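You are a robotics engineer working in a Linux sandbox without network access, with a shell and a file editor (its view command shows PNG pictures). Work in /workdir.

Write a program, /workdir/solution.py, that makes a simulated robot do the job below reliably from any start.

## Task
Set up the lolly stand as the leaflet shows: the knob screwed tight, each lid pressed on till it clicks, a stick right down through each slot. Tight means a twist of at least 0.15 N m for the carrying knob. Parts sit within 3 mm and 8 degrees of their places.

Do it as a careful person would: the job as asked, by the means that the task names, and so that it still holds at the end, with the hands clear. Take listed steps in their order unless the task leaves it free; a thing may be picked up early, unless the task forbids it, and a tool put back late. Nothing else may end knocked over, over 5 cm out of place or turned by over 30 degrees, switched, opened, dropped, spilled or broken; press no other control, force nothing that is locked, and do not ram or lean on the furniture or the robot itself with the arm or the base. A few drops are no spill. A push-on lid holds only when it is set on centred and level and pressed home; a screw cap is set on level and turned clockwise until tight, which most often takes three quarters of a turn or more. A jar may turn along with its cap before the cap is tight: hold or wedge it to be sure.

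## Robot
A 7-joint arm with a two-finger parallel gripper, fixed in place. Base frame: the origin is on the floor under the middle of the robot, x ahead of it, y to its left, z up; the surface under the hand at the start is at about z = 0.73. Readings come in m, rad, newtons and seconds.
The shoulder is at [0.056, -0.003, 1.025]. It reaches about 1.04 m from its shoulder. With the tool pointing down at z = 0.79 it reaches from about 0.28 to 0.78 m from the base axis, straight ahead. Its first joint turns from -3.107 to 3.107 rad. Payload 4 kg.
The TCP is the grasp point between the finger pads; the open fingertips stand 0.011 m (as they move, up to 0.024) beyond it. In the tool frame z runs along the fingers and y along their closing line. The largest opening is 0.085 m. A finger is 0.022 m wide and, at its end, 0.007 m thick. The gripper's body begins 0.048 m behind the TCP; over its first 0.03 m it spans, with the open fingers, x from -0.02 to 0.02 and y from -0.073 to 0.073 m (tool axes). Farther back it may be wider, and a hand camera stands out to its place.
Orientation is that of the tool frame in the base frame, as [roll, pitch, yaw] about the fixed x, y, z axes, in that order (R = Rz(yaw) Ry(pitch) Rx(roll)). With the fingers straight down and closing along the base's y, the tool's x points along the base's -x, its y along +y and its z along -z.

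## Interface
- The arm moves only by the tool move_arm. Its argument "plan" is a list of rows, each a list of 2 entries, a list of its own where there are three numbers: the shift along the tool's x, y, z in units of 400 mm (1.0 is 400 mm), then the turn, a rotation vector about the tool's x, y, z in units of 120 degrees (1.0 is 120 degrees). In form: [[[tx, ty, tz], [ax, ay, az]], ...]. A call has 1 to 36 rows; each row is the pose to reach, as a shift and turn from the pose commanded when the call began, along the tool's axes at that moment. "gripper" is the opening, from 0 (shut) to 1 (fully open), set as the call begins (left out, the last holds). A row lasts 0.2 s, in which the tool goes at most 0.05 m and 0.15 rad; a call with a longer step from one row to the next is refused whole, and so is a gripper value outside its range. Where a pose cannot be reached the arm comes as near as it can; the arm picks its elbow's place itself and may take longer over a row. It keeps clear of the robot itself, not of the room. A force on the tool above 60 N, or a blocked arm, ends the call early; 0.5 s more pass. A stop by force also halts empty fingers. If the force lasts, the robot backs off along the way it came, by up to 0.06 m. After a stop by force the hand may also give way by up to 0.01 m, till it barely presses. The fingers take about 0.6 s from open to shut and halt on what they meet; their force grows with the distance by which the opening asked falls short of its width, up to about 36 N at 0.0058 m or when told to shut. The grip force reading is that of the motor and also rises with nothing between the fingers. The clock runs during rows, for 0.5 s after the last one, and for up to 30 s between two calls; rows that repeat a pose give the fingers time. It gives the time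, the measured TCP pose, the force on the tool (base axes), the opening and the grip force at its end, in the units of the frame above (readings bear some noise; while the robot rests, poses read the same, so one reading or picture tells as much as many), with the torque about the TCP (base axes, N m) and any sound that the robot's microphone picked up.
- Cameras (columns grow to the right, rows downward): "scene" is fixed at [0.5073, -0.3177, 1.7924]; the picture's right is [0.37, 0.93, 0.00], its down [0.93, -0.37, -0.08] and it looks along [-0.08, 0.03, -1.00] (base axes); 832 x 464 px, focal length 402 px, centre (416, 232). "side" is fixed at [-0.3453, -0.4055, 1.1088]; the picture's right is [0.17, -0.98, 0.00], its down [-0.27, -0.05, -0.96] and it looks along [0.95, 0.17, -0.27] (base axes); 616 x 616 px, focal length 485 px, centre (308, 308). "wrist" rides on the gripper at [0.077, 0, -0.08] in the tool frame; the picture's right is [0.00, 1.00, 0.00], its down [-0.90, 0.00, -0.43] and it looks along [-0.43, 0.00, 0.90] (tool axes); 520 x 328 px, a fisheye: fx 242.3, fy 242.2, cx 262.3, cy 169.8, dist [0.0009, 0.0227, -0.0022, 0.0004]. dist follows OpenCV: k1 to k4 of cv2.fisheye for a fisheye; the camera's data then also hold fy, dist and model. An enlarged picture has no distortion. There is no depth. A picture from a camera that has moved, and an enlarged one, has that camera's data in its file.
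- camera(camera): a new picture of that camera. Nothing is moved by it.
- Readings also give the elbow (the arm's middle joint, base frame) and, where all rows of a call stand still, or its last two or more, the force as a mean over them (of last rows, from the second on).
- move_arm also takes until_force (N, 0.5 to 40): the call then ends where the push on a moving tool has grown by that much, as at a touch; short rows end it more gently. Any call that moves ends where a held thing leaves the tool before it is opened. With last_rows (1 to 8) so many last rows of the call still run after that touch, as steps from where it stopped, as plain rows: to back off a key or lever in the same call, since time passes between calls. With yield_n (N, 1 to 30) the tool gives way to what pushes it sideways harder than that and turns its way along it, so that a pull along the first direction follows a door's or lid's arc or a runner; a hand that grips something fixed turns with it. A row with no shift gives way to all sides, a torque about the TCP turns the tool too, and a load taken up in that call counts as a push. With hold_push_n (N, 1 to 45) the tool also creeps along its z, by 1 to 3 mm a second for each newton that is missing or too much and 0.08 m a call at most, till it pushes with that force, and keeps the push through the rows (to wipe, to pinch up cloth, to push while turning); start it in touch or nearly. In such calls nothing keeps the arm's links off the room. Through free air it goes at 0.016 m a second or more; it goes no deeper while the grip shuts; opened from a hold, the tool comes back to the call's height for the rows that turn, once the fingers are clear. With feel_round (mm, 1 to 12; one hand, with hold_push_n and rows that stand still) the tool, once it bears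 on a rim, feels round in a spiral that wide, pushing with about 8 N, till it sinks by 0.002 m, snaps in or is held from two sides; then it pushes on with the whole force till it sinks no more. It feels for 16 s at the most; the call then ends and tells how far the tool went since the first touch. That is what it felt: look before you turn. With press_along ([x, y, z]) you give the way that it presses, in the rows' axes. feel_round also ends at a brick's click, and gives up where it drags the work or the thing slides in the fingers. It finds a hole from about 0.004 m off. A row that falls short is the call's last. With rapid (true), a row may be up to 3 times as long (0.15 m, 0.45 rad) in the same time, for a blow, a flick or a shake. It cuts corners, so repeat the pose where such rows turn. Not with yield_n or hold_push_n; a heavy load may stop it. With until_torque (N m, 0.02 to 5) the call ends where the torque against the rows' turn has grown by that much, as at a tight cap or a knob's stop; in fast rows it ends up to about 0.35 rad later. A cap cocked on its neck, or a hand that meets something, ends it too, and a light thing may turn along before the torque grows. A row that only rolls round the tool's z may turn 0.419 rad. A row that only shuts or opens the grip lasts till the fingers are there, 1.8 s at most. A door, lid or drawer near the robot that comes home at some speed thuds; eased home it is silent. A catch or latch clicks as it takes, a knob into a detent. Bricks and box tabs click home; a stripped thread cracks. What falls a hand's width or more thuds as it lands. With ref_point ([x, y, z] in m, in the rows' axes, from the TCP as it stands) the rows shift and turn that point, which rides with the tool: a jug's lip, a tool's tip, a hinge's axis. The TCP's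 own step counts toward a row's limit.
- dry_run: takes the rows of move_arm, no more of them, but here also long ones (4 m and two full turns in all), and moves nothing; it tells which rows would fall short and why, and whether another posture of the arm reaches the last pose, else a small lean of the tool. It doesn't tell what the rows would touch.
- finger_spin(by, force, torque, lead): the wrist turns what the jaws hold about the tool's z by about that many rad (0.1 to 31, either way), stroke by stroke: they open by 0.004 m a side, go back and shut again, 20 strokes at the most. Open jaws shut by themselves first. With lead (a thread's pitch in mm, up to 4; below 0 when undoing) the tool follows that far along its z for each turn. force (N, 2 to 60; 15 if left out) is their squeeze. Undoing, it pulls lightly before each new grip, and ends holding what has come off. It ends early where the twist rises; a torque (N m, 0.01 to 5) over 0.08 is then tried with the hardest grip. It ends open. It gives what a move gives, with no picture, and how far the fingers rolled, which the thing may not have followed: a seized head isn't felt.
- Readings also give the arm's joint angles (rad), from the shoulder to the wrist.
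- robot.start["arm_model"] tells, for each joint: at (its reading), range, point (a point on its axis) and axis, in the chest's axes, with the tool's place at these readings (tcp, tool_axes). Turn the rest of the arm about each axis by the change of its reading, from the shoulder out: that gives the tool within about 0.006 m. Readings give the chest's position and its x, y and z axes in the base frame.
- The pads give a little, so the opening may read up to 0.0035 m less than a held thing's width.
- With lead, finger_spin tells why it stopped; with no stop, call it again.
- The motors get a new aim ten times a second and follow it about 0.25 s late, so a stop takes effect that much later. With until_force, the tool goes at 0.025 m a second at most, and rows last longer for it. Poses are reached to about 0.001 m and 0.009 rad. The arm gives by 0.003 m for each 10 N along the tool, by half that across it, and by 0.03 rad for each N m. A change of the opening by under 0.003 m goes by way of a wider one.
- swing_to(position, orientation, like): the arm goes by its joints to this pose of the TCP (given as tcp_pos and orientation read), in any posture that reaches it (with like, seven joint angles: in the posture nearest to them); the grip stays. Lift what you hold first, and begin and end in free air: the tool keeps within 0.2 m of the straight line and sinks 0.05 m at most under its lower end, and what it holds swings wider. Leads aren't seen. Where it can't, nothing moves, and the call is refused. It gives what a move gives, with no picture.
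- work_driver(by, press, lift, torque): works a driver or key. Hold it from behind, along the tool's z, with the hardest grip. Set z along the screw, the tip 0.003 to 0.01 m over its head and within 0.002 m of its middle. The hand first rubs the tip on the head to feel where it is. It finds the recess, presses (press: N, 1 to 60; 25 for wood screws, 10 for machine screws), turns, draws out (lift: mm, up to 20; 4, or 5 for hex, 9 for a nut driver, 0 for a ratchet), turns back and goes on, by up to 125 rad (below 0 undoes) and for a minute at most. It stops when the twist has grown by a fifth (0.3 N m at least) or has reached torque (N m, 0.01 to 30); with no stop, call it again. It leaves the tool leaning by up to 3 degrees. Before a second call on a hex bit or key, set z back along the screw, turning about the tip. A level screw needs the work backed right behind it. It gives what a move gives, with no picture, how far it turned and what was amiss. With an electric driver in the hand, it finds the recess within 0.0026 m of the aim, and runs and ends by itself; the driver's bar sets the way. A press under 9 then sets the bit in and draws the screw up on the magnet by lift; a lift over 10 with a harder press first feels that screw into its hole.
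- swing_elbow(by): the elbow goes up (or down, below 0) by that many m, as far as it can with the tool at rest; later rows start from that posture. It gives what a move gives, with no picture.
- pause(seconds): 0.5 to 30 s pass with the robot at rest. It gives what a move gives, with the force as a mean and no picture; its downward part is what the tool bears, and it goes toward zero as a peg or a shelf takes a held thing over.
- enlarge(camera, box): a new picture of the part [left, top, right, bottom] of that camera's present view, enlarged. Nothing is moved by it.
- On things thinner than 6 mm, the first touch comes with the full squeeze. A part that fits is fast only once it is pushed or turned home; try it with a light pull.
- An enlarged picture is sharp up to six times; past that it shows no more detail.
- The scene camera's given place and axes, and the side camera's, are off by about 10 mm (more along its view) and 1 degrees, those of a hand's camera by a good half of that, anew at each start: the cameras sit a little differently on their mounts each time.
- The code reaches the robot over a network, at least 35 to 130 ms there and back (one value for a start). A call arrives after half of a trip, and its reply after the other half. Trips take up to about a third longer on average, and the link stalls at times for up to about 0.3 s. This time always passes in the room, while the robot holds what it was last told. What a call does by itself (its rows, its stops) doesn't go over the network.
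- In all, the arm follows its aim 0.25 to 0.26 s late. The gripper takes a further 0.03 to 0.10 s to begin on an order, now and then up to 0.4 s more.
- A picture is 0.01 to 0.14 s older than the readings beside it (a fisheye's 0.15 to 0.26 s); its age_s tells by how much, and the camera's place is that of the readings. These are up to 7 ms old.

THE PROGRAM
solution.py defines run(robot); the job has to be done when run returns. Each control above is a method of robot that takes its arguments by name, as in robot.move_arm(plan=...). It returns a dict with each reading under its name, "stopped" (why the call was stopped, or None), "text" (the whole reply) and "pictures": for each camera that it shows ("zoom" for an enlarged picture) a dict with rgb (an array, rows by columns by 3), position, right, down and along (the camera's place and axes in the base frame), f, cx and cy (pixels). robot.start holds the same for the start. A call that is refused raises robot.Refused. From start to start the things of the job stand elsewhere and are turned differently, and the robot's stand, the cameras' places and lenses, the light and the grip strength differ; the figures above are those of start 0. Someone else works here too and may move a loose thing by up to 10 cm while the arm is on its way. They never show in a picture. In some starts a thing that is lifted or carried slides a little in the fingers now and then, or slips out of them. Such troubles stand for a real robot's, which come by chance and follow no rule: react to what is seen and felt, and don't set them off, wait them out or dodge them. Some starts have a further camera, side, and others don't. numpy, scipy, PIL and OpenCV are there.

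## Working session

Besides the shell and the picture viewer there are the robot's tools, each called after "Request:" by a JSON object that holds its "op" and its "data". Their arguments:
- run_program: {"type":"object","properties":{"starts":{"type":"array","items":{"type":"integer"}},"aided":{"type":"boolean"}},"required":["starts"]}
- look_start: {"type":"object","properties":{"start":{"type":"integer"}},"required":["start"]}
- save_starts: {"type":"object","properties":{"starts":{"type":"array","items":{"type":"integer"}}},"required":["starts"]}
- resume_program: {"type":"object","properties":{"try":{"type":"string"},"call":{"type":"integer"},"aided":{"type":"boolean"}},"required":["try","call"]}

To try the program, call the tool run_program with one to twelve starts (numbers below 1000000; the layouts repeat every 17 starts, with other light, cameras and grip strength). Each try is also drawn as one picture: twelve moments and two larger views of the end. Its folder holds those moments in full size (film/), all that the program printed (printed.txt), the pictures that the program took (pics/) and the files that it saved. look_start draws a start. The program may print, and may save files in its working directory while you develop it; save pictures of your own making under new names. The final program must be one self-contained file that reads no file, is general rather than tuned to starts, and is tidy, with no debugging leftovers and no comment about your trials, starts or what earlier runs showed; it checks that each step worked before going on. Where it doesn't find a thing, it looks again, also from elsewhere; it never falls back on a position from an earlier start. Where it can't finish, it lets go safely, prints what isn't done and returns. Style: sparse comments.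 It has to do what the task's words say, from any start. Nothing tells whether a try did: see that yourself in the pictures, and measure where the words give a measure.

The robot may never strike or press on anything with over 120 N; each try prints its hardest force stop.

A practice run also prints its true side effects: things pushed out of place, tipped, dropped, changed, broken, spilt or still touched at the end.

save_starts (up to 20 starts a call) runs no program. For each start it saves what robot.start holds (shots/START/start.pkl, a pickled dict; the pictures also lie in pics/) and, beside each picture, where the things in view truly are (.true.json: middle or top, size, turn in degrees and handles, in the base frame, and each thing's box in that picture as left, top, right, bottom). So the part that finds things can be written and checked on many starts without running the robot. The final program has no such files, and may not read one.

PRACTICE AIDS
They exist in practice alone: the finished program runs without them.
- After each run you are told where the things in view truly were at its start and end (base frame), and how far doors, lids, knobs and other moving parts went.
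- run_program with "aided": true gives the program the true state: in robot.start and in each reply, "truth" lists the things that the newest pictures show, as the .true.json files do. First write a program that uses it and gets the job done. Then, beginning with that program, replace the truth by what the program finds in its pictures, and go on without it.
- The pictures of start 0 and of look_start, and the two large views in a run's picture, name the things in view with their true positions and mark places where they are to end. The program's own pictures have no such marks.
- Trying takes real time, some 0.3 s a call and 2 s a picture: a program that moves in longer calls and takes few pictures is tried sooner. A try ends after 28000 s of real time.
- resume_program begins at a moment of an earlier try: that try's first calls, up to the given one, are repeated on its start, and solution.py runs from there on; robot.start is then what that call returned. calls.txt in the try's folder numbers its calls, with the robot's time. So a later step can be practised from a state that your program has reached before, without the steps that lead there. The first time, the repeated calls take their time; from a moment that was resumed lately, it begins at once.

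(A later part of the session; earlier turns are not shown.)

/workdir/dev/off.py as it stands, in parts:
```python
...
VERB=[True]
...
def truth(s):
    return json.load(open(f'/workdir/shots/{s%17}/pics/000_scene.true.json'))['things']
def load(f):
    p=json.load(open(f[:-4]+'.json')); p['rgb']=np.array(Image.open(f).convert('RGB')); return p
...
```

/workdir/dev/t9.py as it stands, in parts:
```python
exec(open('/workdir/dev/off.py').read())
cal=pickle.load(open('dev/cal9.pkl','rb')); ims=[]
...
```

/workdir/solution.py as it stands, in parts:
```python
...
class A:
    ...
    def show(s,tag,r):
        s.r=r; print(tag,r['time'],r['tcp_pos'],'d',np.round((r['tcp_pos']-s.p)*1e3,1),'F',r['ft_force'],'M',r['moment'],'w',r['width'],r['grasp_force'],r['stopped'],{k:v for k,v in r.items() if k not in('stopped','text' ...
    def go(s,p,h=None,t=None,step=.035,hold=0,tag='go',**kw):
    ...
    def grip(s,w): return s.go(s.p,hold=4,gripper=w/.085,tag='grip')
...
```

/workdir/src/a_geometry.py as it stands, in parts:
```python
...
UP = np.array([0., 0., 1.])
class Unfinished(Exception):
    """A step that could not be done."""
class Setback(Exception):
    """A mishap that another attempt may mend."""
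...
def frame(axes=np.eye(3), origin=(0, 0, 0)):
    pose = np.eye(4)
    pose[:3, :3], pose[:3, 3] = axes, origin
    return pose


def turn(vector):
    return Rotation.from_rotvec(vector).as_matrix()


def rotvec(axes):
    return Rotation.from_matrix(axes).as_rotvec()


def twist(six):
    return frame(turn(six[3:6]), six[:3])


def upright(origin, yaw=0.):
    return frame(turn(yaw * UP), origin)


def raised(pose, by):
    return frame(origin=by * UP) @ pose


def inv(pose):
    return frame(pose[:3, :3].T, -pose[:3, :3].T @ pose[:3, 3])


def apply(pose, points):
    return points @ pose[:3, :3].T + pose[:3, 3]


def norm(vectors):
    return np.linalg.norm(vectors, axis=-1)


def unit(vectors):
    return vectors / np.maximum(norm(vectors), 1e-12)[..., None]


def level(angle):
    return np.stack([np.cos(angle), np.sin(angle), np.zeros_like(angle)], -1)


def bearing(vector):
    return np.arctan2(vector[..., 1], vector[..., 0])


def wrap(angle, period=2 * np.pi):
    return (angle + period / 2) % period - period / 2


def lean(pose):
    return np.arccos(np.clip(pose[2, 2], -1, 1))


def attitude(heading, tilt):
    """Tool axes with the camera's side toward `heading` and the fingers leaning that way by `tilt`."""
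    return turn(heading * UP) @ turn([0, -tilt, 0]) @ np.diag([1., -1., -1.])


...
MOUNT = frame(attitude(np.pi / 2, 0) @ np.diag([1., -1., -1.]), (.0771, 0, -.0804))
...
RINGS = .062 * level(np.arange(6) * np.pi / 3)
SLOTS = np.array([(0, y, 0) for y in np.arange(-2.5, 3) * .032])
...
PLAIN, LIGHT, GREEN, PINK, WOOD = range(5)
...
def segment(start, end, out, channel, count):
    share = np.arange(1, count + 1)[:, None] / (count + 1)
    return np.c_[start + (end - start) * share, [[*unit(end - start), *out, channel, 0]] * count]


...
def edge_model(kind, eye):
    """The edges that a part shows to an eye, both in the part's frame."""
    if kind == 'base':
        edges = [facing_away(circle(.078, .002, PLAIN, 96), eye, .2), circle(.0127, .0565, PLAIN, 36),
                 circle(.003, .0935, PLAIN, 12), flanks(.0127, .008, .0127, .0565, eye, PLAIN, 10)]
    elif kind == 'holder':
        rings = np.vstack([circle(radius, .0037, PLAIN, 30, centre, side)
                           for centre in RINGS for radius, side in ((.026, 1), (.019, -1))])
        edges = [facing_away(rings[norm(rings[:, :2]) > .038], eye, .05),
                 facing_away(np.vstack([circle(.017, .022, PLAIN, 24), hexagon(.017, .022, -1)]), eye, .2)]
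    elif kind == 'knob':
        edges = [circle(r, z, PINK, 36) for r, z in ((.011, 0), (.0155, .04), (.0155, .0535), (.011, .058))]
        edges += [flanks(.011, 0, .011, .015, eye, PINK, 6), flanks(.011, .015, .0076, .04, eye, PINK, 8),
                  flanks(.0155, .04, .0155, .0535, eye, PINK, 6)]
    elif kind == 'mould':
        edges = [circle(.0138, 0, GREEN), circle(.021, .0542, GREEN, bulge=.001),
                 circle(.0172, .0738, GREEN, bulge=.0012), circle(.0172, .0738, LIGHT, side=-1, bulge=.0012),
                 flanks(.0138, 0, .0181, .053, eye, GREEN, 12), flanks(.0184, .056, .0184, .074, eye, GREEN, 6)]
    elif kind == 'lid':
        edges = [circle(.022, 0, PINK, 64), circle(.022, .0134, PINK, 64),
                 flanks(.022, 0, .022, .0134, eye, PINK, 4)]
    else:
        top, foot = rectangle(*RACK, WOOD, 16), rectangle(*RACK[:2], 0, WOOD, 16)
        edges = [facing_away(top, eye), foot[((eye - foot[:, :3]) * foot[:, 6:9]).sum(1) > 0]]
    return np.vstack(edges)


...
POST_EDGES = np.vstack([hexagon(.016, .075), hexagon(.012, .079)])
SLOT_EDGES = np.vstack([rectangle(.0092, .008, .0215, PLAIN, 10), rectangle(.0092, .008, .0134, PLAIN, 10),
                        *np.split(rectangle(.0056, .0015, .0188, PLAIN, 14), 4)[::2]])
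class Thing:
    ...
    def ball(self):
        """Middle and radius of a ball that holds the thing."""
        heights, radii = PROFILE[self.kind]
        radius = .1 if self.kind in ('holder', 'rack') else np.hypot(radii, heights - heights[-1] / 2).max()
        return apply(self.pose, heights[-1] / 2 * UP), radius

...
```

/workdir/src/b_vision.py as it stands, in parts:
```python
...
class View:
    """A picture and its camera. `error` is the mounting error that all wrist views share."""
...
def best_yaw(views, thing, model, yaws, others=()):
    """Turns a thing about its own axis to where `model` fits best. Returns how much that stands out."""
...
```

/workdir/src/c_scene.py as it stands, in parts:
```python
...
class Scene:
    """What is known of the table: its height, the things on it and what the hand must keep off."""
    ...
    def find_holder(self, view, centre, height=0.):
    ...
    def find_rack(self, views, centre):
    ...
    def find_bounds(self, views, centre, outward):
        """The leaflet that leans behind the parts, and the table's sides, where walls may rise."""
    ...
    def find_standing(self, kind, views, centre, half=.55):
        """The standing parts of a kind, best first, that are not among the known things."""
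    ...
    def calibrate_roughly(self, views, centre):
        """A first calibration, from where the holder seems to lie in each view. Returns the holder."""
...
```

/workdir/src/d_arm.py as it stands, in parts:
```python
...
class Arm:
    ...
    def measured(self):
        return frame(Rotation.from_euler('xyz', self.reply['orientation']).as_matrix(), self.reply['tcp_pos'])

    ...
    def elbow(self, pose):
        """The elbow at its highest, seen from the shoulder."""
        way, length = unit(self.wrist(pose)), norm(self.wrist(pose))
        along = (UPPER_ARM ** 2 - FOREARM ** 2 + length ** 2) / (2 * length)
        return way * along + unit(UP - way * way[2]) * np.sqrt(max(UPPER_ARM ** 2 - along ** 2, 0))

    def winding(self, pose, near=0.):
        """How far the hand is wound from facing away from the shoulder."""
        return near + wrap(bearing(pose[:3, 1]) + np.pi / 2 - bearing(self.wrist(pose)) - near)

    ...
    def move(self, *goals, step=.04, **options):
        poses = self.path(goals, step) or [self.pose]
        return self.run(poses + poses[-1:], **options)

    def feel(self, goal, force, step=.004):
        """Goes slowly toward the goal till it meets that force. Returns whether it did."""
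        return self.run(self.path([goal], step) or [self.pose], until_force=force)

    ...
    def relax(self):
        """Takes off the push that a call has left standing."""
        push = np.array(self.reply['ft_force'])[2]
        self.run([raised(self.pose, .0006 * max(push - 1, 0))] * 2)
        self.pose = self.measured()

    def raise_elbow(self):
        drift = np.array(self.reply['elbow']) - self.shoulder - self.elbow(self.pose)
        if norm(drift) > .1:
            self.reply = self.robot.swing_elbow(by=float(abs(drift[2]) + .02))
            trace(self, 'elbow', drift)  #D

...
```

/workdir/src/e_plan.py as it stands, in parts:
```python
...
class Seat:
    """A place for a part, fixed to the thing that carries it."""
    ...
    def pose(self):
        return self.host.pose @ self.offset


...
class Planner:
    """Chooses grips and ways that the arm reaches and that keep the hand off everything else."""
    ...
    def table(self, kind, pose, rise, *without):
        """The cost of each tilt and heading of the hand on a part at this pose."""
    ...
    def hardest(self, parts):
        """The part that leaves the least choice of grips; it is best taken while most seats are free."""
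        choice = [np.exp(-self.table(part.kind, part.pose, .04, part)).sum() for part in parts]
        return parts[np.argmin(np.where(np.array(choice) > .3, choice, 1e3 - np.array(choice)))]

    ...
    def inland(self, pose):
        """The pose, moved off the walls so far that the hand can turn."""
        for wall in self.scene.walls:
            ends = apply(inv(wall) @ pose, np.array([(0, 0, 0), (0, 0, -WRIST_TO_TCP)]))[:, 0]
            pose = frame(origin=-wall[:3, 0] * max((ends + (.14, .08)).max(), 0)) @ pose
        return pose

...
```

```bash
cd /workdir; python - <<'E'
p='src/a_geometry.py'; s=open(p).read()
s=s.replace('''    else:
        top, foot''','''    elif kind == 'stick':
        out = unit(np.cross(UP, eye))
        corner = np.sign(out) * (.005, .001, 0)
        edges = [segment(side * corner + .004 * UP, side * corner + .11 * UP, side * out, WOOD, 24) for side in (1, -1)]
    else:
        top, foot''')
open(p,'w').write(s)
E
cat > src/f_job.py <<'E'


# ---------------------------------------------------------------- the job

STEPS = ('holder', 'knob', 'mould', 'lid', 'stick')
COUNT = {'lid': 6, 'knob': 1, 'mould': 6}
# Heights of seated parts over the table, and of the knob where it first meets its thread.
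SEATED = {'holder': .0565, 'knob': .0785, 'mould': .0085, 'lid': .073, 'stick': .012}
THREAD_START = .0868
IN_FINGERS = np.array([.004, 1e-4, .004, 1e-3, .1, 1e-3])


def apart(one, other, shift, angle):
    return norm(one[:3, 3] - other[:3, 3]) > shift or norm(rotvec(one[:3, :3].T @ other[:3, :3])) > angle


class Job:
    def __init__(self, robot):
        self.robot, self.arm, self.scene = robot, Arm(robot), Scene()
        self.planner = Planner(self.arm, self.scene)
        self.stand = []
        self.held = self.in_hand = self.source = None
        self.rack = self.centre = None

    def loose(self, kind):
        return [thing for thing in self.scene.things if thing.kind == kind and thing not in self.stand]

    def fitted(self, kind):
        return [thing for thing in self.stand if thing.kind == kind]

    def outward(self, place):
        return bearing(place - self.arm.shoulder)

    # ------------------------------------------------------------ moving and looking

    def carry_along(self):
        if self.held:
            self.held.pose = self.arm.pose @ self.in_hand

    def travel(self, goal, opening=None):
        self.carry_along()
        options = {} if opening is None else {'gripper': opening / .085}
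        self.arm.move(*self.planner.way(goal, max(self.arm.width, opening or 0), self.held), **options)
        self.arm.raise_elbow()

    def look(self, *balls):
        view = self.arm.look(self.scene.error, *balls)
        self.carry_along()
        snap(self, view)  #D
        return view

    def stand_off(self, place, height, heading=None, tilt=None):
        """Brings the camera to a height over a place."""
        reach = norm((place - self.arm.shoulder)[:2])
        place = place + level(self.outward(place)) * max(.34 - reach, 0)
        axes = attitude(self.outward(place) if heading is None else heading,
                        np.clip(reach - .05, .25, .7) if tilt is None else tilt)
        self.travel(self.planner.inland(frame(axes, [*place[:2], self.scene.table + height] - axes @ MOUNT[:3, 3])))

    def views_round(self, centre, spread, height, side=1):
        """One view after another, from places round a centre."""
        for ahead, aside in ((-1, 1), (-1, -1), (.7, 1), (0, -1), (-1.3, 0), (0, 1.6), (1, 0), (0, 0)):
            self.stand_off(apply(upright(centre, self.outward(centre)), spread * np.array([ahead, aside * side, 0])), height)
            yield self.look()

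    # ------------------------------------------------------------ finding things

    def rough_middles(self):
        picture = self.robot.start['pictures']['scene']
        for swing in (.5, -1., 0.):
            middles = self.scene.rough_middles(picture)
            if all(middle is not None for middle in middles):
                return middles
            self.arm.move(upright((0, 0, 0), -swing * np.sign(self.arm.pose[1, 3]) / 2) @ self.arm.pose)
            picture = self.robot.camera(camera='scene')['pictures']['scene']
        raise Unfinished('the parts are nowhere to be seen')

    def calibrate(self, first):
        """Views the holder from all sides to learn how the camera sits and how high the table is."""
        scene, outward = self.scene, self.outward(self.centre)
        holder, views = scene.find_holder(first, self.centre), self.views_round(self.centre, .1, .4)
        while not holder and (view := next(views, None)):
            holder = scene.find_holder(view, self.centre)
        if not holder:
            raise Unfinished('the ring holder is nowhere to be seen')
        wide, close = [first], []
        for share in (.3, .4):
            place = self.centre + share * (holder.origin - self.centre) - .03 * level(outward)
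            toward = wrap(bearing(holder.origin - place) - outward)
            for height, back, tilt in ((.35, 0, .7), (.33, 1.57, .3), (.31, min(3.1, abs(toward) + 2.4), -.1)):
                self.stand_off(place, height, outward + toward - back * np.sign(toward), tilt)
                wide.append(self.look())
                close.append(self.look(holder.ball()))
            if found := scene.calibrate_roughly(wide, self.centre):
                scene.things.append(found)
                scene.calibrate(wide + close, [found])
                return wide
        raise Unfinished('the ring holder cannot be made out')

    def survey(self):
        arm, scene = self.arm, self.scene
        green, pink = self.rough_middles()
        self.centre = centre = (green + pink) / 2
        outward = self.outward(centre)
        arm.move(frame(arm.pose[:3, :3], centre - .1 * level(outward) + .31 * UP))
        self.stand_off(centre, .42, outward, .5)
        views = self.calibrate(self.look())
        scene.find_bounds(views, centre, outward)
        for count, view in enumerate(self.views_round(centre, .16, .36, np.sign(wrap(self.outward(green) - outward)))):
            views.append(view)
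            if count < 2:
                continue
            for kind, number in COUNT.items():
                if missing := number - len(self.loose(kind)):
                    scene.things += scene.find_standing(kind, views, centre)[:missing]
            for kind, find in (('base', scene.find_base), ('rack', scene.find_rack)):
                if not self.loose(kind):
                    scene.things += filter(None, [find(views, centre)])
            missing = [kind for kind, number in {'base': 1, 'rack': 1, **COUNT}.items() if len(self.loose(kind)) < number]
            log('missing', missing)  #D
            if not missing:
                break
        if not self.loose('base') or not self.loose('rack'):
            raise Unfinished(f'not found: {", ".join(missing)}')
        self.stand, (self.rack,) = self.loose('base'), self.loose('rack')
        scene.things += [Thing('stick', self.rack.pose @ upright(slot + .008 * UP)) for slot in SLOTS]
        compare(self, *scene.things)  #D

    def search(self, kind, wanted, near):
        """Looks for parts that are not where they were, first near by and then all over the table."""
        scene, views = self.scene, []
        for centre, spread, height, half in ((near, .06, .3, .25), (self.centre, .16, .36, .55)):
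            for view in self.views_round(centre, spread, height):
                views = views[-3:] + [view]
                if len(views) < 2:
                    continue
                if kind == 'holder':
                    holder = scene.find_holder(view, centre)
                    found = [holder] if holder and fit(views, [holder], scene.things) > .4 else []
                else:
                    found = scene.find_standing(kind, views, centre, half)
                scene.things += found[:wanted - len(self.loose(kind))]
                if len(self.loose(kind)) == wanted:
                    return
        if not self.loose(kind):
            raise Unfinished(f'a {kind} is nowhere to be seen standing')

    def locate(self, part):
        """Looks closely at a loose part. Returns whether it is still about where it was."""
        group = [self.rack, *self.loose('stick')] if part.kind == 'stick' else [part]
        view = self.look(group[0].ball())
        before = part.pose  #D
        share = fit([view], group, self.scene.things, .008)
        if part.kind == 'lid':
            sure = best_yaw([view], part, SLOT_EDGES, np.radians(np.arange(-90, 90, 2)))
            log('slot', sure)  #D
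        log('located', part.kind, 'share %.2f' % share, change(before, part.pose))  #D
        compare(self, part)  #D
        return share > (.15 if part.kind == 'stick' else .45)

    def view_stand(self):
        """Measures the stand from straight above, with the turn of the post or of the holder on it."""
        base, scene = self.stand[0], self.scene
        self.stand_off(base.origin, .27, tilt=.5)
        view = self.look((base.origin + .04 * UP, .1))
        share = fit([view], [base], scene.things, .008)
        for holder in self.fitted('holder'):
            found = scene.find_holder(view, base.origin, SEATED['holder'])
            holder.pose = upright(base.origin + SEATED['holder'] * UP, found.yaw if found else holder.yaw)
            share = fit([view], self.stand, scene.things)
        if not self.fitted('holder'):
            sure = best_yaw([self.look((base.origin + .075 * UP, .015))], base, POST_EDGES, np.radians(np.arange(-30, 30, 1.5)))
            log('post', sure)  #D
        log('stand share', share)  #D
        compare(self, *self.stand)  #D

    # ------------------------------------------------------------ handling a part

    def pick(self, part, seats):
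        arm, handling = self.arm, HANDLING[part.kind]
        for _ in range(4):
            planned = part.pose @ (grip := self.planner.grip(part, seats))
            self.travel(raised(planned, .03), handling.opening)
            if not self.locate(part):
                self.lose(part)
            if not apart(planned, part.pose @ grip, .006, .1):
                break
        if apart(planned, part.pose @ grip, .003, .05):
            arm.move(raised(part.pose @ grip, .03))
        if arm.feel(part.pose @ grip, 5, .008):
            raise Setback(f'the fingers met something on their way to the {part.kind}')
        arm.run([arm.pose])
        if not self.locate(part) or apart(arm.pose, part.pose @ grip, .005, .15):
            raise Setback(f'the {part.kind} is not between the fingers')
        arm.grip(0)
        log('gripped', arm.width)  #D
        if not -.0045 < arm.width - handling.width < .003 or arm.width < .001:
            arm.grip(handling.opening)
            raise Setback(f'the fingers have not closed on the {part.kind}')
        self.held, self.source, self.in_hand = part, part.pose, inv(arm.pose) @ part.pose
        self.in_hand[1, 3] = 0

    def lose(self, part):
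        self.scene.things.remove(part)
        self.source = part.pose
        raise Setback(f'the {part.kind} is not where it was')

    def check_grip(self, view):
        """Notices if the held part has slid in the fingers."""
        part, expected = self.held, self.held.pose
        share = fit([view], [part], [], .005, IN_FINGERS, view.tool)
        log('in hand', part.kind, 'share %.2f' % share, change(expected, part.pose, view.tool))  #D
        compare(self, Thing(part.kind, expected), part)  #D
        if part.kind != 'stick' and share > .4 and apart(expected, part.pose, .002, .06):
            self.in_hand = inv(view.tool) @ part.pose
            log('SLID')  #D
        self.carry_along()

    def check_stand(self, view, host):
        before = host.pose  #D
        share = fit([view], self.stand, self.scene.things)
        log('stand', 'share %.2f' % share, change(before, host.pose))  #D
        if host.kind in ('mould', 'lid'):
            before = host.pose
            share = fit([view], [host], self.scene.things, .002, STANDING / 10)
            log('host', host.kind, 'share %.2f' % share, change(before, host.pose))  #D
            if share < .5:
                host.pose = before
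        compare(self, host)  #D

    def place(self, seats):
        """Sets the held part into one of the seats and lets go. Returns that seat."""
        arm, part, handling = self.arm, self.held, HANDLING[self.held.kind]
        for _ in range(3):
            seat, by = self.planner.seat(part, self.in_hand, seats)
            if seat is None:
                self.put_back()
                raise Setback(f'the {part.kind} cannot be set in as it is held')
            planned = seat.pose @ by @ inv(self.in_hand)
            self.travel(raised(planned, handling.entry + .03))
            self.carry_along()
            view = self.look(part.ball(), (seat.pose[:3, 3] + handling.entry * UP, .06 if part.kind == 'knob' else .035))
            self.check_grip(view)
            self.check_stand(view, seat.host)
            goal = seat.pose @ by @ inv(self.in_hand)
            if not apart(planned, goal, .005, .08):
                break
        arm.move(raised(goal, handling.entry + .006), step=.01)
        touched = arm.feel(raised(goal, -.005), 4)
        log('touch', touched, (arm.pose[:3, 3] - goal[:3, 3]) * 1e3)  #D
        if part.kind == 'lid':
            self.press_home(goal)
        elif not touched or arm.pose[2, 3] - goal[2, 3] > .004:
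            raise Setback(f'the {part.kind} has not gone down into its seat')
        if part.kind == 'knob':
            self.held = None
            self.screw_tight()
        arm.grip(handling.opening)
        self.held, part.pose = None, seat.pose @ by
        if part.kind == 'knob':
            part.pose = raised(part.pose, SEATED['knob'] - THREAD_START)
        self.stand.append(part)
        return seat

    def press_home(self, goal):
        arm = self.arm
        for force in (0, 8, 16, 28):
            if force:
                arm.feel(raised(arm.pose, -max(arm.pose[2, 3] - goal[2, 3], 0) - .001 * force - .003), force, .002)
                log('press', force, (arm.pose[:3, 3] - goal[:3, 3]) * 1e3)  #D
            if 'snap' in str(arm.reply.get('heard')):
                return
        raise Setback('the lid has not clicked')

    def screw_tight(self):
        arm = self.arm
        for _ in range(12):
            arm.reply = self.robot.finger_spin(by=20, force=15, torque=.06, lead=1.25)
            arm.pose = arm.measured()
            trace(arm, 'spin', {})  #D
            if arm.reply['stopped'] and abs(arm.reply['fingers rolled']) < 3 and self.tighten():
                return
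        raise Unfinished('the knob does not get tight')

    def tighten(self):
        """Twists the knob while pressing on it, so that the stand cannot turn. Returns whether it is tight."""
        arm, place = self.arm, self.arm.pose[:3, 3]
        arm.move(frame(attitude(self.outward(place) + .5, 0), place), gripper=HANDLING['knob'].opening / .085)
        idle = arm.reply['moment'][2]
        arm.grip(0)
        idle = (idle + arm.reply['moment'][2]) / 2
        arm.run([arm.pose] * 6, hold_push_n=20)
        twists = []
        if any(arm.run([arm.pose @ upright((0, 0, 0), .012 * k) for k in range(1, 37)], hold_push_n=20, until_torque=.2)
               for _ in range(3)):
            while len(twists) < 20 and min(twists[-2:], default=0) < .26:
                arm.run([arm.pose @ upright((0, 0, 0), .005)] * 3, hold_push_n=20)
                twists.append(arm.reply['moment'][2] - idle)
        log('twists', twists)  #D
        arm.relax()
        return min(twists[-2:], default=0) >= .26

    def confirm(self, part):
        """Backs off a part that has been let go and looks at how it sits."""
        self.arm.move(raised(self.arm.pose, .035))
        view, expected = self.look(part.ball()), part.pose
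        share = fit([view], [part], self.scene.things, .003)
        if part.kind == 'lid':
            best_yaw([view], part, SLOT_EDGES, np.radians(np.arange(-90, 90, 2)))
        log('seated', part.kind, 'share %.2f' % share, change(expected, part.pose))  #D
        compare(self, part)  #D
        if share < .45 or part.kind == 'stick':
            part.pose = expected

    def put_back(self):
        """Stands the held part where it was taken from."""
        part, handling = self.held, HANDLING[self.held.kind]
        goal = self.source @ inv(self.in_hand)
        self.travel(raised(goal, .05))
        self.arm.feel(raised(goal, -.004), 4)
        self.carry_along()
        self.arm.grip(handling.opening)
        self.held, part.pose = None, self.source
        self.arm.move(raised(self.arm.pose, .04))

    def regroup(self):
        """After a mishap: backs off upward, and finds out whether a part is still held."""
        arm, part = self.arm, self.held
        if part and arm.width < max(HANDLING[part.kind].width - .008, .001):
            self.carry_along()
            self.scene.things.remove(part)
            self.held, self.source = None, part.pose
            log('DROPPED', part.origin)  #D
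        arm.move(raised(arm.pose, HANDLING[self.held.kind].entry + .02 if self.held else .04))

    # ------------------------------------------------------------ the leaflet's steps

    def seats(self, kind):
        base = self.stand[0]
        if kind == 'holder':
            return [Seat(kind, base, upright(SEATED[kind] * UP))]
        if kind == 'knob':
            return [Seat(kind, base, upright(THREAD_START * UP))]
        if kind == 'mould':
            holder = self.fitted('holder')[0]
            return [Seat(kind, holder, upright(ring + (SEATED[kind] - SEATED['holder']) * UP)) for ring in RINGS]
        hosts = self.fitted('mould' if kind == 'lid' else 'lid')
        # The leaflet shows all slots parallel, along a pair of spokes.
        outward = self.outward(base.origin)
        slots = outward + wrap(self.fitted('holder')[0].yaw - outward, np.pi / 3)
        return [Seat(kind, host, upright((SEATED[kind] - SEATED[host.kind]) * UP, (slots - host.yaw) * (kind == 'lid')))
                for host in hosts]

    def assemble(self, kind):
        if kind in ('holder', 'knob', 'mould'):
            self.view_stand()
        seats, setbacks = self.seats(kind), 0
        while seats:
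            try:
                if not self.held:
                    if len(self.loose(kind)) < len(seats) and kind != 'stick':
                        self.search(kind, len(seats), self.centre if self.source is None else self.source[:3, 3])
                    if not self.loose(kind):
                        raise Unfinished(f'no {kind} is left')
                    self.pick(self.planner.hardest(self.loose(kind)), seats)
                seats.remove(self.place(seats))
                self.confirm(self.stand[-1])
            except Setback as setback:
                log('SETBACK', setback)  #D
                setbacks += 1
                if setbacks > 8:
                    raise Unfinished(setback) from None
                self.regroup()

    def withdraw(self):
        if self.held:
            self.put_back()
        self.arm.move(raised(self.arm.pose, max(self.scene.table + .25 - self.arm.pose[2, 3], 0)))

    def left_to_do(self):
        counts = {kind: (1 if kind in STEPS[:2] else 6) - len(self.fitted(kind)) for kind in STEPS}
        return ', '.join(f'{count} x {kind}' for kind, count in counts.items() if count)


def run(robot):
    job = Job(robot)
    try:
        job.survey()
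        for kind in STEPS:
            job.assemble(kind)
    except (Unfinished, Setback, robot.Refused) as reason:
        print(f'Stopped: {reason}.')
    try:
        job.withdraw()
    except (Setback, robot.Refused) as reason:
        print(f'Could not clear the hand away: {reason}.')
    print(f'Not fitted: {job.left_to_do()}.' if job.left_to_do() else 'The lolly stand is set up.')
E
cat > src/z_debug.py <<'E'


import pickle, traceback, time
np.set_printoptions(precision=4, suppress=True, linewidth=220, legacy='1.25')
_D = dict(f=None, t=0, snaps=[], truth=[], n=0)
def log(*a):
    if _D['f'] is None: _D['f'] = open('debug.txt', 'w', buffering=1)
    print('%3d %6.1f' % (_D['n'], _D['t']), *[round(float(x), 4) if isinstance(x, (float, np.floating)) else x for x in a], file=_D['f'])
def trace(arm, n, options):
    r = arm.reply
    skip = ('stopped','text','time','tcp_pos','orientation','ft_force','moment','width','grasp_force','joint angles','elbow','chest position','chest axes','truth','pictures',"joints allow a turn about the tool's z of")
    log('    .', n, options, np.array(r['tcp_pos']), 'd', np.round((r['tcp_pos'] - arm.pose[:3, 3]) * 1e3, 1), 'F', r['ft_force'], 'M', r['moment'][2], 'w', r['width'], 'j', np.round(r['joint angles'], 1), (r['stopped'] or '')[:150], {k: v for k, v in r.items() if k not in skip and not k.startswith('stopped')} or '')
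def change(a, b, about=None):
    R = np.eye(3) if about is None else about[:3, :3]
    return 'shift %s turn %s' % (np.round((b[:3, 3] - a[:3, 3]) @ R * 1e3, 1), np.round(np.degrees(rotvec(b[:3, :3] @ a[:3, :3].T) @ R), 1))
def snap(job, view):
    T = job.scene.things
    _D['snaps'].append(dict(n=_D['n'], error=job.scene.error.copy(), table=job.scene.table, width=view.width, things=[(t.kind, t.pose.copy()) for t in T],
        stand=[T.index(t) for t in job.stand], held=T.index(job.held) if job.held else None, truth=_D['truth'], walls=job.scene.walls, clutter=job.scene.clutter, leaflet=job.scene.leaflet))
def compare(job, *things):
    names = dict(base='base', holder='holder', knob='knob', mould='lolly mould', lid='lid', stick='stick', rack='rack')
    for t in things:
        c = [x for x in _D['truth'] if names[t.kind] in x['name']]
        m = t.ball()[0]
        if c:
            x = min(c, key=lambda x: norm(m - x['centre']))
            if norm(m - x['centre']) < .03:
                per = dict(base=60, holder=60, lid=180, stick=180).get(t.kind)
                log('   vs truth', t.kind, np.round((m - x['centre']) * 1e3, 1), 'yaw', round(wrap(np.degrees(t.yaw) - x['yaw'], per), 1) if per else '', 'tilt', round(np.degrees(lean(t.pose)), 1), x['tilt'])
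class _Robot:
    def __init__(s, robot): s.r, s.start, s.Refused = robot, robot.start, robot.Refused
    def __getattr__(s, name):
        def call(**kw):
            r = getattr(s.r, name)(**kw); _D['n'] += 1; _D['t'] = r.get('time', _D['t'])
            if r.get('truth') and r.get('pictures'): _D['truth'] = r['truth']
            return r
        return call
_run = run
def run(robot):
    try: _run(_Robot(robot))
    except Exception:
        log(traceback.format_exc()); print(traceback.format_exc()[-300:])
    finally:
        pickle.dump(_D['snaps'], open('snaps.pkl', 'wb')); log('cpu', time.process_time())
E
cat > dev/build.py <<'E'
import glob,sys
final=len(sys.argv)>1
s=''.join(open(f).read() for f in sorted(glob.glob('/workdir/src/[a-y]_*.py')))
if final: s=''.join(l for l in s.splitlines(True) if not l.rstrip().endswith('#D'))
else: s+=open('/workdir/src/z_debug.py').read()
open('/workdir/solution.py','w').write(s); compile(s,'s','exec'); print(len(s.splitlines()),'lines')
E
python dev/build.py; python -m pyflakes solution.py 2>&1 | head
```

```text
1361 lines
python3.13: No module named pyflakes
```

```bash
cd /workdir; cat > dev/mkscenes.py <<'E'
exec(open('/workdir/dev/off.py').read())
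VERB[0]=False
cal=pickle.load(open('dev/cal9.pkl','rb')); out={}
for s in cal:
    L=pickle.load(open(f'runs/009_start{s}/log.pkl','rb')); sc=Scene(); sc.error[:],sc.table,hp,C=cal[s]
    F=[View(l['pic'],sc.error) for l in L if 'dist' in l['pic']]
    sc.find_bounds(F[:4],C,bearing(C-[.06,0,0])); sc.things=[Thing('holder',hp)]
    sc.things+=sc.find_standing('lid',F,C)[:6]
    for t in truth(s):
        k={'lolly mould':'mould','carrying knob':'knob','lolly stand base':'base'}.get(t['name'])
        if k: sc.things.append(Thing(k,upright([*t['centre'][:2],sc.table],np.radians(t['yaw']))))
    r=sc.find_rack(F,C); sc.things.append(r)
    print(s,[t.kind for t in sc.things].count('lid'),len(sc.clutter))
    out[s]=dict(things=[(t.kind,t.pose) for t in sc.things],table=sc.table,walls=sc.walls,leaflet=sc.leaflet,clutter=sc.clutter,C=C)
pickle.dump(out,open('dev/scenes.pkl','wb'))
E
python dev/mkscenes.py
cat > dev/mock.py <<'E'
exec(open('/workdir/dev/off.py').read())
S=pickle.load(open('dev/scenes.pkl','rb')); rng=np.random.default_rng(int(sys.argv[1])); LOG=[]
def log(*a): LOG.append(a)
def trace(*a): pass
def snap(*a): pass
def compare(*a): pass
def change(*a): return ''
class Rb:
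    class Refused(Exception): pass
    def __init__(s,n):
        s.start=pickle.load(open(f'shots/{n}/start.pkl','rb')); s.pose=frame(attitude(0,0),(.45,.1,1.05)); s.w=.085; s.rows=0; s.calls=0; s.pics=0; s.start.update(s.rep())
    def rep(s,stopped=None):
        a=getattr(s,'job',None); j7=a.arm.winding(s.pose) if a else 0
        return {'tcp_pos':s.pose[:3,3],'orientation':Rotation.from_matrix(s.pose[:3,:3]).as_euler('xyz'),'width':s.w,'joint angles':[0,0,0,0,0,1,j7],'stopped':stopped,'elbow':a.arm.elbow(s.pose)+a.arm.shoulder if a else 0,'heard':'snap','moment':[0,0,0],'ft_force':[0,0,0]}
    def move_arm(s,plan,gripper=None,until_force=None,**k):
        assert 1<=len(plan)<=36; P=[s.pose]+[s.pose@twist(np.r_[np.array(a)*.4,np.array(b)*np.radians(120)]) for a,b in plan]
        for a,b in zip(P,P[1:]): assert not apart(a,b,.05,.15),(norm(a[:3,3]-b[:3,3]),norm(rotvec(a[:3,:3].T@b[:3,:3])))
        s.pose=P[-1]; s.rows+=len(plan); s.calls+=1; s.top=max(getattr(s,'top',0),max(p[2,3] for p in P[1:]))
        if gripper is not None: s.w=max(gripper*.085,HANDLING[s.kind].width)
        if until_force==4: s.pose=raised(s.pose,.005); return s.rep('asked')
        return s.rep()
class V: pass
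def look(self,error,*balls):
    v=V(); v.tool=self.pose; self.robot.pics+=1; return v
Arm.look=look; fit=lambda *a,**k:.8; Scene.find_holder=lambda *a:None; Job.screw_tight=lambda s:None; Job.search=lambda *a:None
def best_yaw(v,t,*a):
    if t.kind=='lid' and not hasattr(t,'seen'): t.seen=1; t.pose=t.pose@upright((0,0,0),rng.uniform(-1.57,1.57))
for n in map(int,sys.argv[2:]) if sys.argv[2:] else S:
    d=S[n]; rb=Rb(n); job=rb.job=Job(rb); sc=job.scene; sc.table,sc.walls,sc.leaflet,sc.clutter=d['table'],d['walls'],d['leaflet'],d['clutter']; job.centre=d['C']
    sc.things=[Thing(k,p) for k,p in d['things']]; job.stand,(job.rack,)=job.loose('base'),job.loose('rack')
    sc.things+=[Thing('stick',job.rack.pose@upright(slot+.008*UP)) for slot in SLOTS]
    t0=time.time(); out=''
    for kind in STEPS:
        rb.kind=kind; LOG.clear(); rb.top=0
        try: job.assemble(kind)
        except Unfinished as e: out+=f'[{e}]'; job.held=None
        g={tuple(l[2]):l for l in LOG if l[0]=='grip'}
        out+=f' {kind}({rb.top:.2f}):'+' '.join(f'{l[4]}/{l[8]:.1f}' for l in g.values())+''.join(f'<{l[1]}>' for l in LOG if l[0]=='SETBACK')
    print(n,f'{time.time()-t0:.0f}s',rb.rows,rb.calls,rb.pics,out,flush=True)
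E
timeout 560 python dev/mock.py 0 0 1
```

```text
0 5 333
1 6 150
2 6 352
3 6 163
5 6 418
6 6 116
7 6 84
8 6 52
9 5 88
10 6 503
11 5 76
12 6 470
0 16s 1403 170 81  holder(1.05):0.38/1.1 knob(0.92):0/0.1 mould(0.97):0/0.3 0/0.4 0/0.4 0/0.5 0.12/0.6 0.12/0.7[no lid is left] lid(0.91):-0.15/1.0 0.12/0.7 0/0.5 0/1.1 0/1.2 stick(1.01):0.25/1.3 0.25/1.2 0.25/1.1 0.12/1.2 0.25/1.1
1 22s 1456 190 90  holder(1.05):0.12/0.4 knob(0.91):0/0.1 mould(0.97):0.38/1.3 0.12/0.8 0/0.4 0/0.3 0/0.4 0/0.4 lid(0.91):0/0.6 0/0.5 0.12/0.7 0/1.1 0/1.0 0/1.3 stick(1.01):0.12/1.0 0.12/0.9 0/0.8 0.12/0.9 0.12/0.5 0/0.4
```

```bash
cd /workdir; export OMP_NUM_THREADS=1; (timeout 560 python dev/mock.py 1 2 3 5 6 7 > /tmp/m1.txt 2>&1 &  timeout 560 python dev/mock.py 2 8 9 10 11 12 > /tmp/m2.txt 2>&1; wait); cat /tmp/m1.txt /tmp/m2.txt
```

```text
2 30s 1456 188 89  holder(1.05):0.12/0.4 knob(0.91):0/0.1 mould(0.96):0/0.3 0/0.3 0/0.4 0/0.4 0/0.4 0/0.4 lid(0.91):-0.15/0.9 0/0.4 0/0.5 0/1.1 0/1.1 0/1.2 stick(1.01):0.25/1.2 0.25/1.1 0.12/1.1 0.12/1.0 0.12/1.0 0.12/0.5
3 24s 1471 190 90  holder(1.05):0.25/0.7 knob(0.92):0/0.1 mould(0.97):0.38/1.3 0/0.3 0/0.3 0/0.4 0/0.5 0.12/0.6 lid(0.91):-0.15/1.2 -0.15/1.3 0/0.4 0/1.1 0/1.2 0/1.2 stick(1.00):0.12/0.9 0.12/0.9 0.12/0.9 0/0.9 0.12/1.0 0.12/0.6
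5 23s 1466 189 90  holder(1.05):0.12/0.4 knob(0.92):0/0.1 mould(0.96):0.5/1.5 0/0.3 0/0.4 0/0.4 0/0.4 0/0.4 lid(0.91):-0.3/1.3 0/0.5 0/0.5 0/1.1 0/1.1 0/1.2 stick(1.01):0.12/1.0 0.12/0.9 0.25/1.2 0.12/0.9 0.12/0.8 0/0.4
6 16s 1449 188 89  holder(1.05):0.62/1.5 knob(0.91):0/0.2 mould(0.96):0.25/0.8 0/0.3 0/0.4 0/0.4 0.12/0.7 0.12/0.8 lid(0.91):0.5/1.4 0.25/1.0 0/1.4 0.25/1.1 0/1.2 0.12/1.5 stick(1.00):0.12/1.1 0.12/1.0 0.12/0.9 0.12/1.0 0.25/1.2 0.25/0.9
7 20s 1484 189 90  holder(1.05):0.38/1.0 knob(0.91):0/0.2 mould(0.97):0/0.3 0/0.4 0/0.4 0.12/0.6 0.12/0.6 0.12/0.8 lid(0.91):-0.15/1.2 0.25/0.9 0.38/1.2 0/1.1 0.25/1.1 0/1.1 stick(1.01):0/0.8 0/0.8 0.12/0.9 0.12/1.2 0.25/0.8 0.12/0.8
8 27s 1461 189 90  holder(1.05):0.25/0.9 knob(0.92):0/0.1 mould(0.97):0/0.3 0/0.3 0/0.3 0/0.4 0/0.4 0/0.4 lid(0.91):0/0.4 0/0.4 0/0.5 0/1.1 0/1.1 0/1.2 stick(1.01):0.12/0.9 0/0.8 0/0.6 0/0.7 0/0.2 0/0.2
9 26s 1292 170 81  holder(1.05):0.25/0.9 knob(0.92):0/0.1 mould(0.97):0.38/1.1 0/0.3 0.12/0.6 0/0.3 0/0.4 0/0.4[no lid is left] lid(0.91):0/0.7 0/0.4 0.25/1.1 0/1.2 0/1.2 stick(1.01):0/0.6 0/0.7 0/0.7 0/0.7 0/0.8
10 31s 1500 190 90  holder(1.05):0.12/0.4 knob(0.92):0/0.1 mould(0.97):0/0.3 0/0.3 0/0.3 0/0.4 0/0.4 0/0.5 lid(0.91):0.75/2.1 0/0.4 -0.3/1.0 0/1.1 0/1.1 0/1.1 stick(1.01):0.25/1.1 0.25/1.1 0.12/1.0 0.12/0.9 0.12/1.0 0.12/0.5
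11 23s 1255 169 80  holder(1.05):0.25/0.7 knob(0.92):0/0.1 mould(0.94):0/0.5 0/0.3 0/0.4 0/0.4 0/0.4 0/0.4[no lid is left] lid(0.91):0/0.8 0/0.8 0/0.5 0/1.1 0/1.1 stick(1.01):0.12/0.9 0.12/0.9 0/0.8 0/0.9 0/0.9
12 24s 1490 189 89  holder(1.05):0.5/1.2 knob(0.92):0/0.3 mould(0.97):0.5/1.6 0.38/1.1 0/0.4 0.12/0.6 0.25/0.8 0.25/0.9 lid(0.91):0.5/1.4 0/0.5 0.25/0.8 0/1.2 0/1.5 0.12/1.5 stick(1.01):0.25/1.2 0/0.6 0.12/0.9 0.25/1.3 0.25/1.4 0.25/1.0
```

Request:
{"op": "run_program", "data": {"starts": [18,23], "aided": true}}

```text
start 18: the program ran to its end; ended at 179 s after 89 calls; force stops 0; side effects: none; picture: runs/010_start18/film.png
truly, at the start (base frame, m): lolly stand base middle [0.615, 0.023, 0.777], turned -90.0 degrees; ring holder middle [0.725, 0.25, 0.741], turned -60.0 degrees; lolly mould middle [0.451, -0.222, 0.767], turned -119.0 degrees; lolly stick middle [0.727, -0.104, 0.795], turned -5.0 degrees; lolly mould middle [0.736, -0.025, 0.767], turned 9.0 degrees; lolly stick middle [0.724, -0.136, 0.795], turned -5.0 degrees; lolly mould middle [0.689, -0.349, 0.767], turned -178.0 degrees; lolly stick middle [0.721, -0.17, 0.795], turned -5.0 degrees; lolly mould middle [0.502, -0.144, 0.767], turned -165.0 degrees; lolly stick middle [0.718, -0.2, 0.795], turned -5.0 degrees; lolly mould middle [0.587, -0.196, 0.767], turned 72.0 degrees; lolly stick middle [0.715, -0.234, 0.795], turned -5.0 degrees; lolly mould middle [0.803, -0.304, 0.767], turned -67.0 degrees; lolly stick middle [0.712, -0.263, 0.795], turned -5.0 degrees; carrying knob middle [0.381, -0.053, 0.759], turned -146.0 degrees; mould lid middle [0.474, 0.273, 0.741], turned 92.0 degrees
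truly, at the end (base frame, m): lolly stand base middle [0.615, 0.023, 0.777], turned -90.0 degrees; ring holder middle [0.723, 0.25, 0.741], turned -59.0 degrees; lolly mould middle [0.451, -0.222, 0.767], turned -119.0 degrees; lolly stick middle [0.727, -0.104, 0.795], turned -5.0 degrees; lolly mould middle [0.736, -0.025, 0.767], turned 9.0 degrees; lolly stick middle [0.724, -0.136, 0.795], turned -5.0 degrees; lolly mould middle [0.689, -0.349, 0.767], turned -178.0 degrees; lolly stick middle [0.721, -0.17, 0.795], turned -5.0 degrees; lolly mould middle [0.502, -0.144, 0.767], turned -165.0 degrees; lolly stick middle [0.718, -0.2, 0.795], turned -5.0 degrees; lolly mould middle [0.587, -0.196, 0.767], turned 72.0 degrees; lolly stick middle [0.715, -0.234, 0.795], turned -5.0 degrees; lolly mould middle [0.803, -0.304, 0.767], turned -67.0 degrees; lolly stick middle [0.712, -0.263, 0.795], turned -5.0 degrees; carrying knob middle [0.381, -0.053, 0.759], turned -146.0 degrees; mould lid middle [0.474, 0.273, 0.741], turned 92.0 degrees
Stopped: the holder has not gone down into its seat.
Not fitted: 1 x holder, 1 x knob, 6 x mould, 6 x lid, 6 x stick.

start 23: the program ran to its end; ended at 163 s after 45 calls; force stops 0; side effects: none; picture: runs/010_start23/film.png
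truly, at the start (base frame, m): lolly stand base middle [0.628, 0.327, 0.777], turned -3.0 degrees; ring holder middle [0.731, 0.553, 0.741], turned -60.0 degrees; lolly mould middle [0.364, 0.24, 0.767], turned 130.0 degrees; lolly stick middle [0.751, 0.18, 0.795], turned -9.0 degrees; lolly mould middle [0.628, -0.026, 0.767], turned 92.0 degrees; lolly stick middle [0.747, 0.148, 0.795], turned -9.0 degrees; lolly mould middle [0.55, 0.114, 0.767], turned -121.0 degrees; lolly stick middle [0.741, 0.114, 0.795], turned -9.0 degrees; lolly mould middle [0.442, 0.294, 0.767], turned 36.0 degrees; lolly stick middle [0.737, 0.085, 0.795], turned -9.0 degrees; lolly mould middle [0.805, -0.074, 0.767], turned 87.0 degrees; lolly stick middle [0.732, 0.051, 0.795], turned -9.0 degrees; lolly mould middle [0.648, 0.144, 0.767], turned -57.0 degrees; lolly stick middle [0.728, 0.022, 0.795], turned -9.0 degrees; carrying knob middle [0.372, 0.348, 0.759], turned -175.0 degrees; mould lid middle [0.344, 0.57, 0.741], turned -22.0 degrees
truly, at the end (base frame, m): lolly stand base middle [0.628, 0.327, 0.777], turned -3.0 degrees; ring holder middle [0.728, 0.555, 0.741], turned -59.0 degrees; lolly mould middle [0.364, 0.24, 0.767], turned 130.0 degrees; lolly stick middle [0.751, 0.18, 0.795], turned -9.0 degrees; lolly mould middle [0.628, -0.026, 0.767], turned 92.0 degrees; lolly stick middle [0.747, 0.148, 0.795], turned -9.0 degrees; lolly mould middle [0.55, 0.114, 0.767], turned -121.0 degrees; lolly stick middle [0.741, 0.114, 0.795], turned -9.0 degrees; lolly mould middle [0.442, 0.294, 0.767], turned 36.0 degrees; lolly stick middle [0.737, 0.085, 0.795], turned -9.0 degrees; lolly mould middle [0.805, -0.074, 0.767], turned 87.0 degrees; lolly stick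 middle [0.732, 0.051, 0.795], turned -9.0 degrees; lolly mould middle [0.648, 0.144, 0.767], turned -57.0 degrees; lolly stick middle [0.728, 0.022, 0.795], turned -9.0 degrees; carrying knob middle [0.372, 0.348, 0.759], turned -175.0 degrees; mould lid middle [0.344, 0.57, 0.741], turned -22.0 degrees
Stopped: the arm fell short.
Not fitted: 1 x holder, 1 x knob, 6 x mould, 6 x lid, 6 x stick.
```

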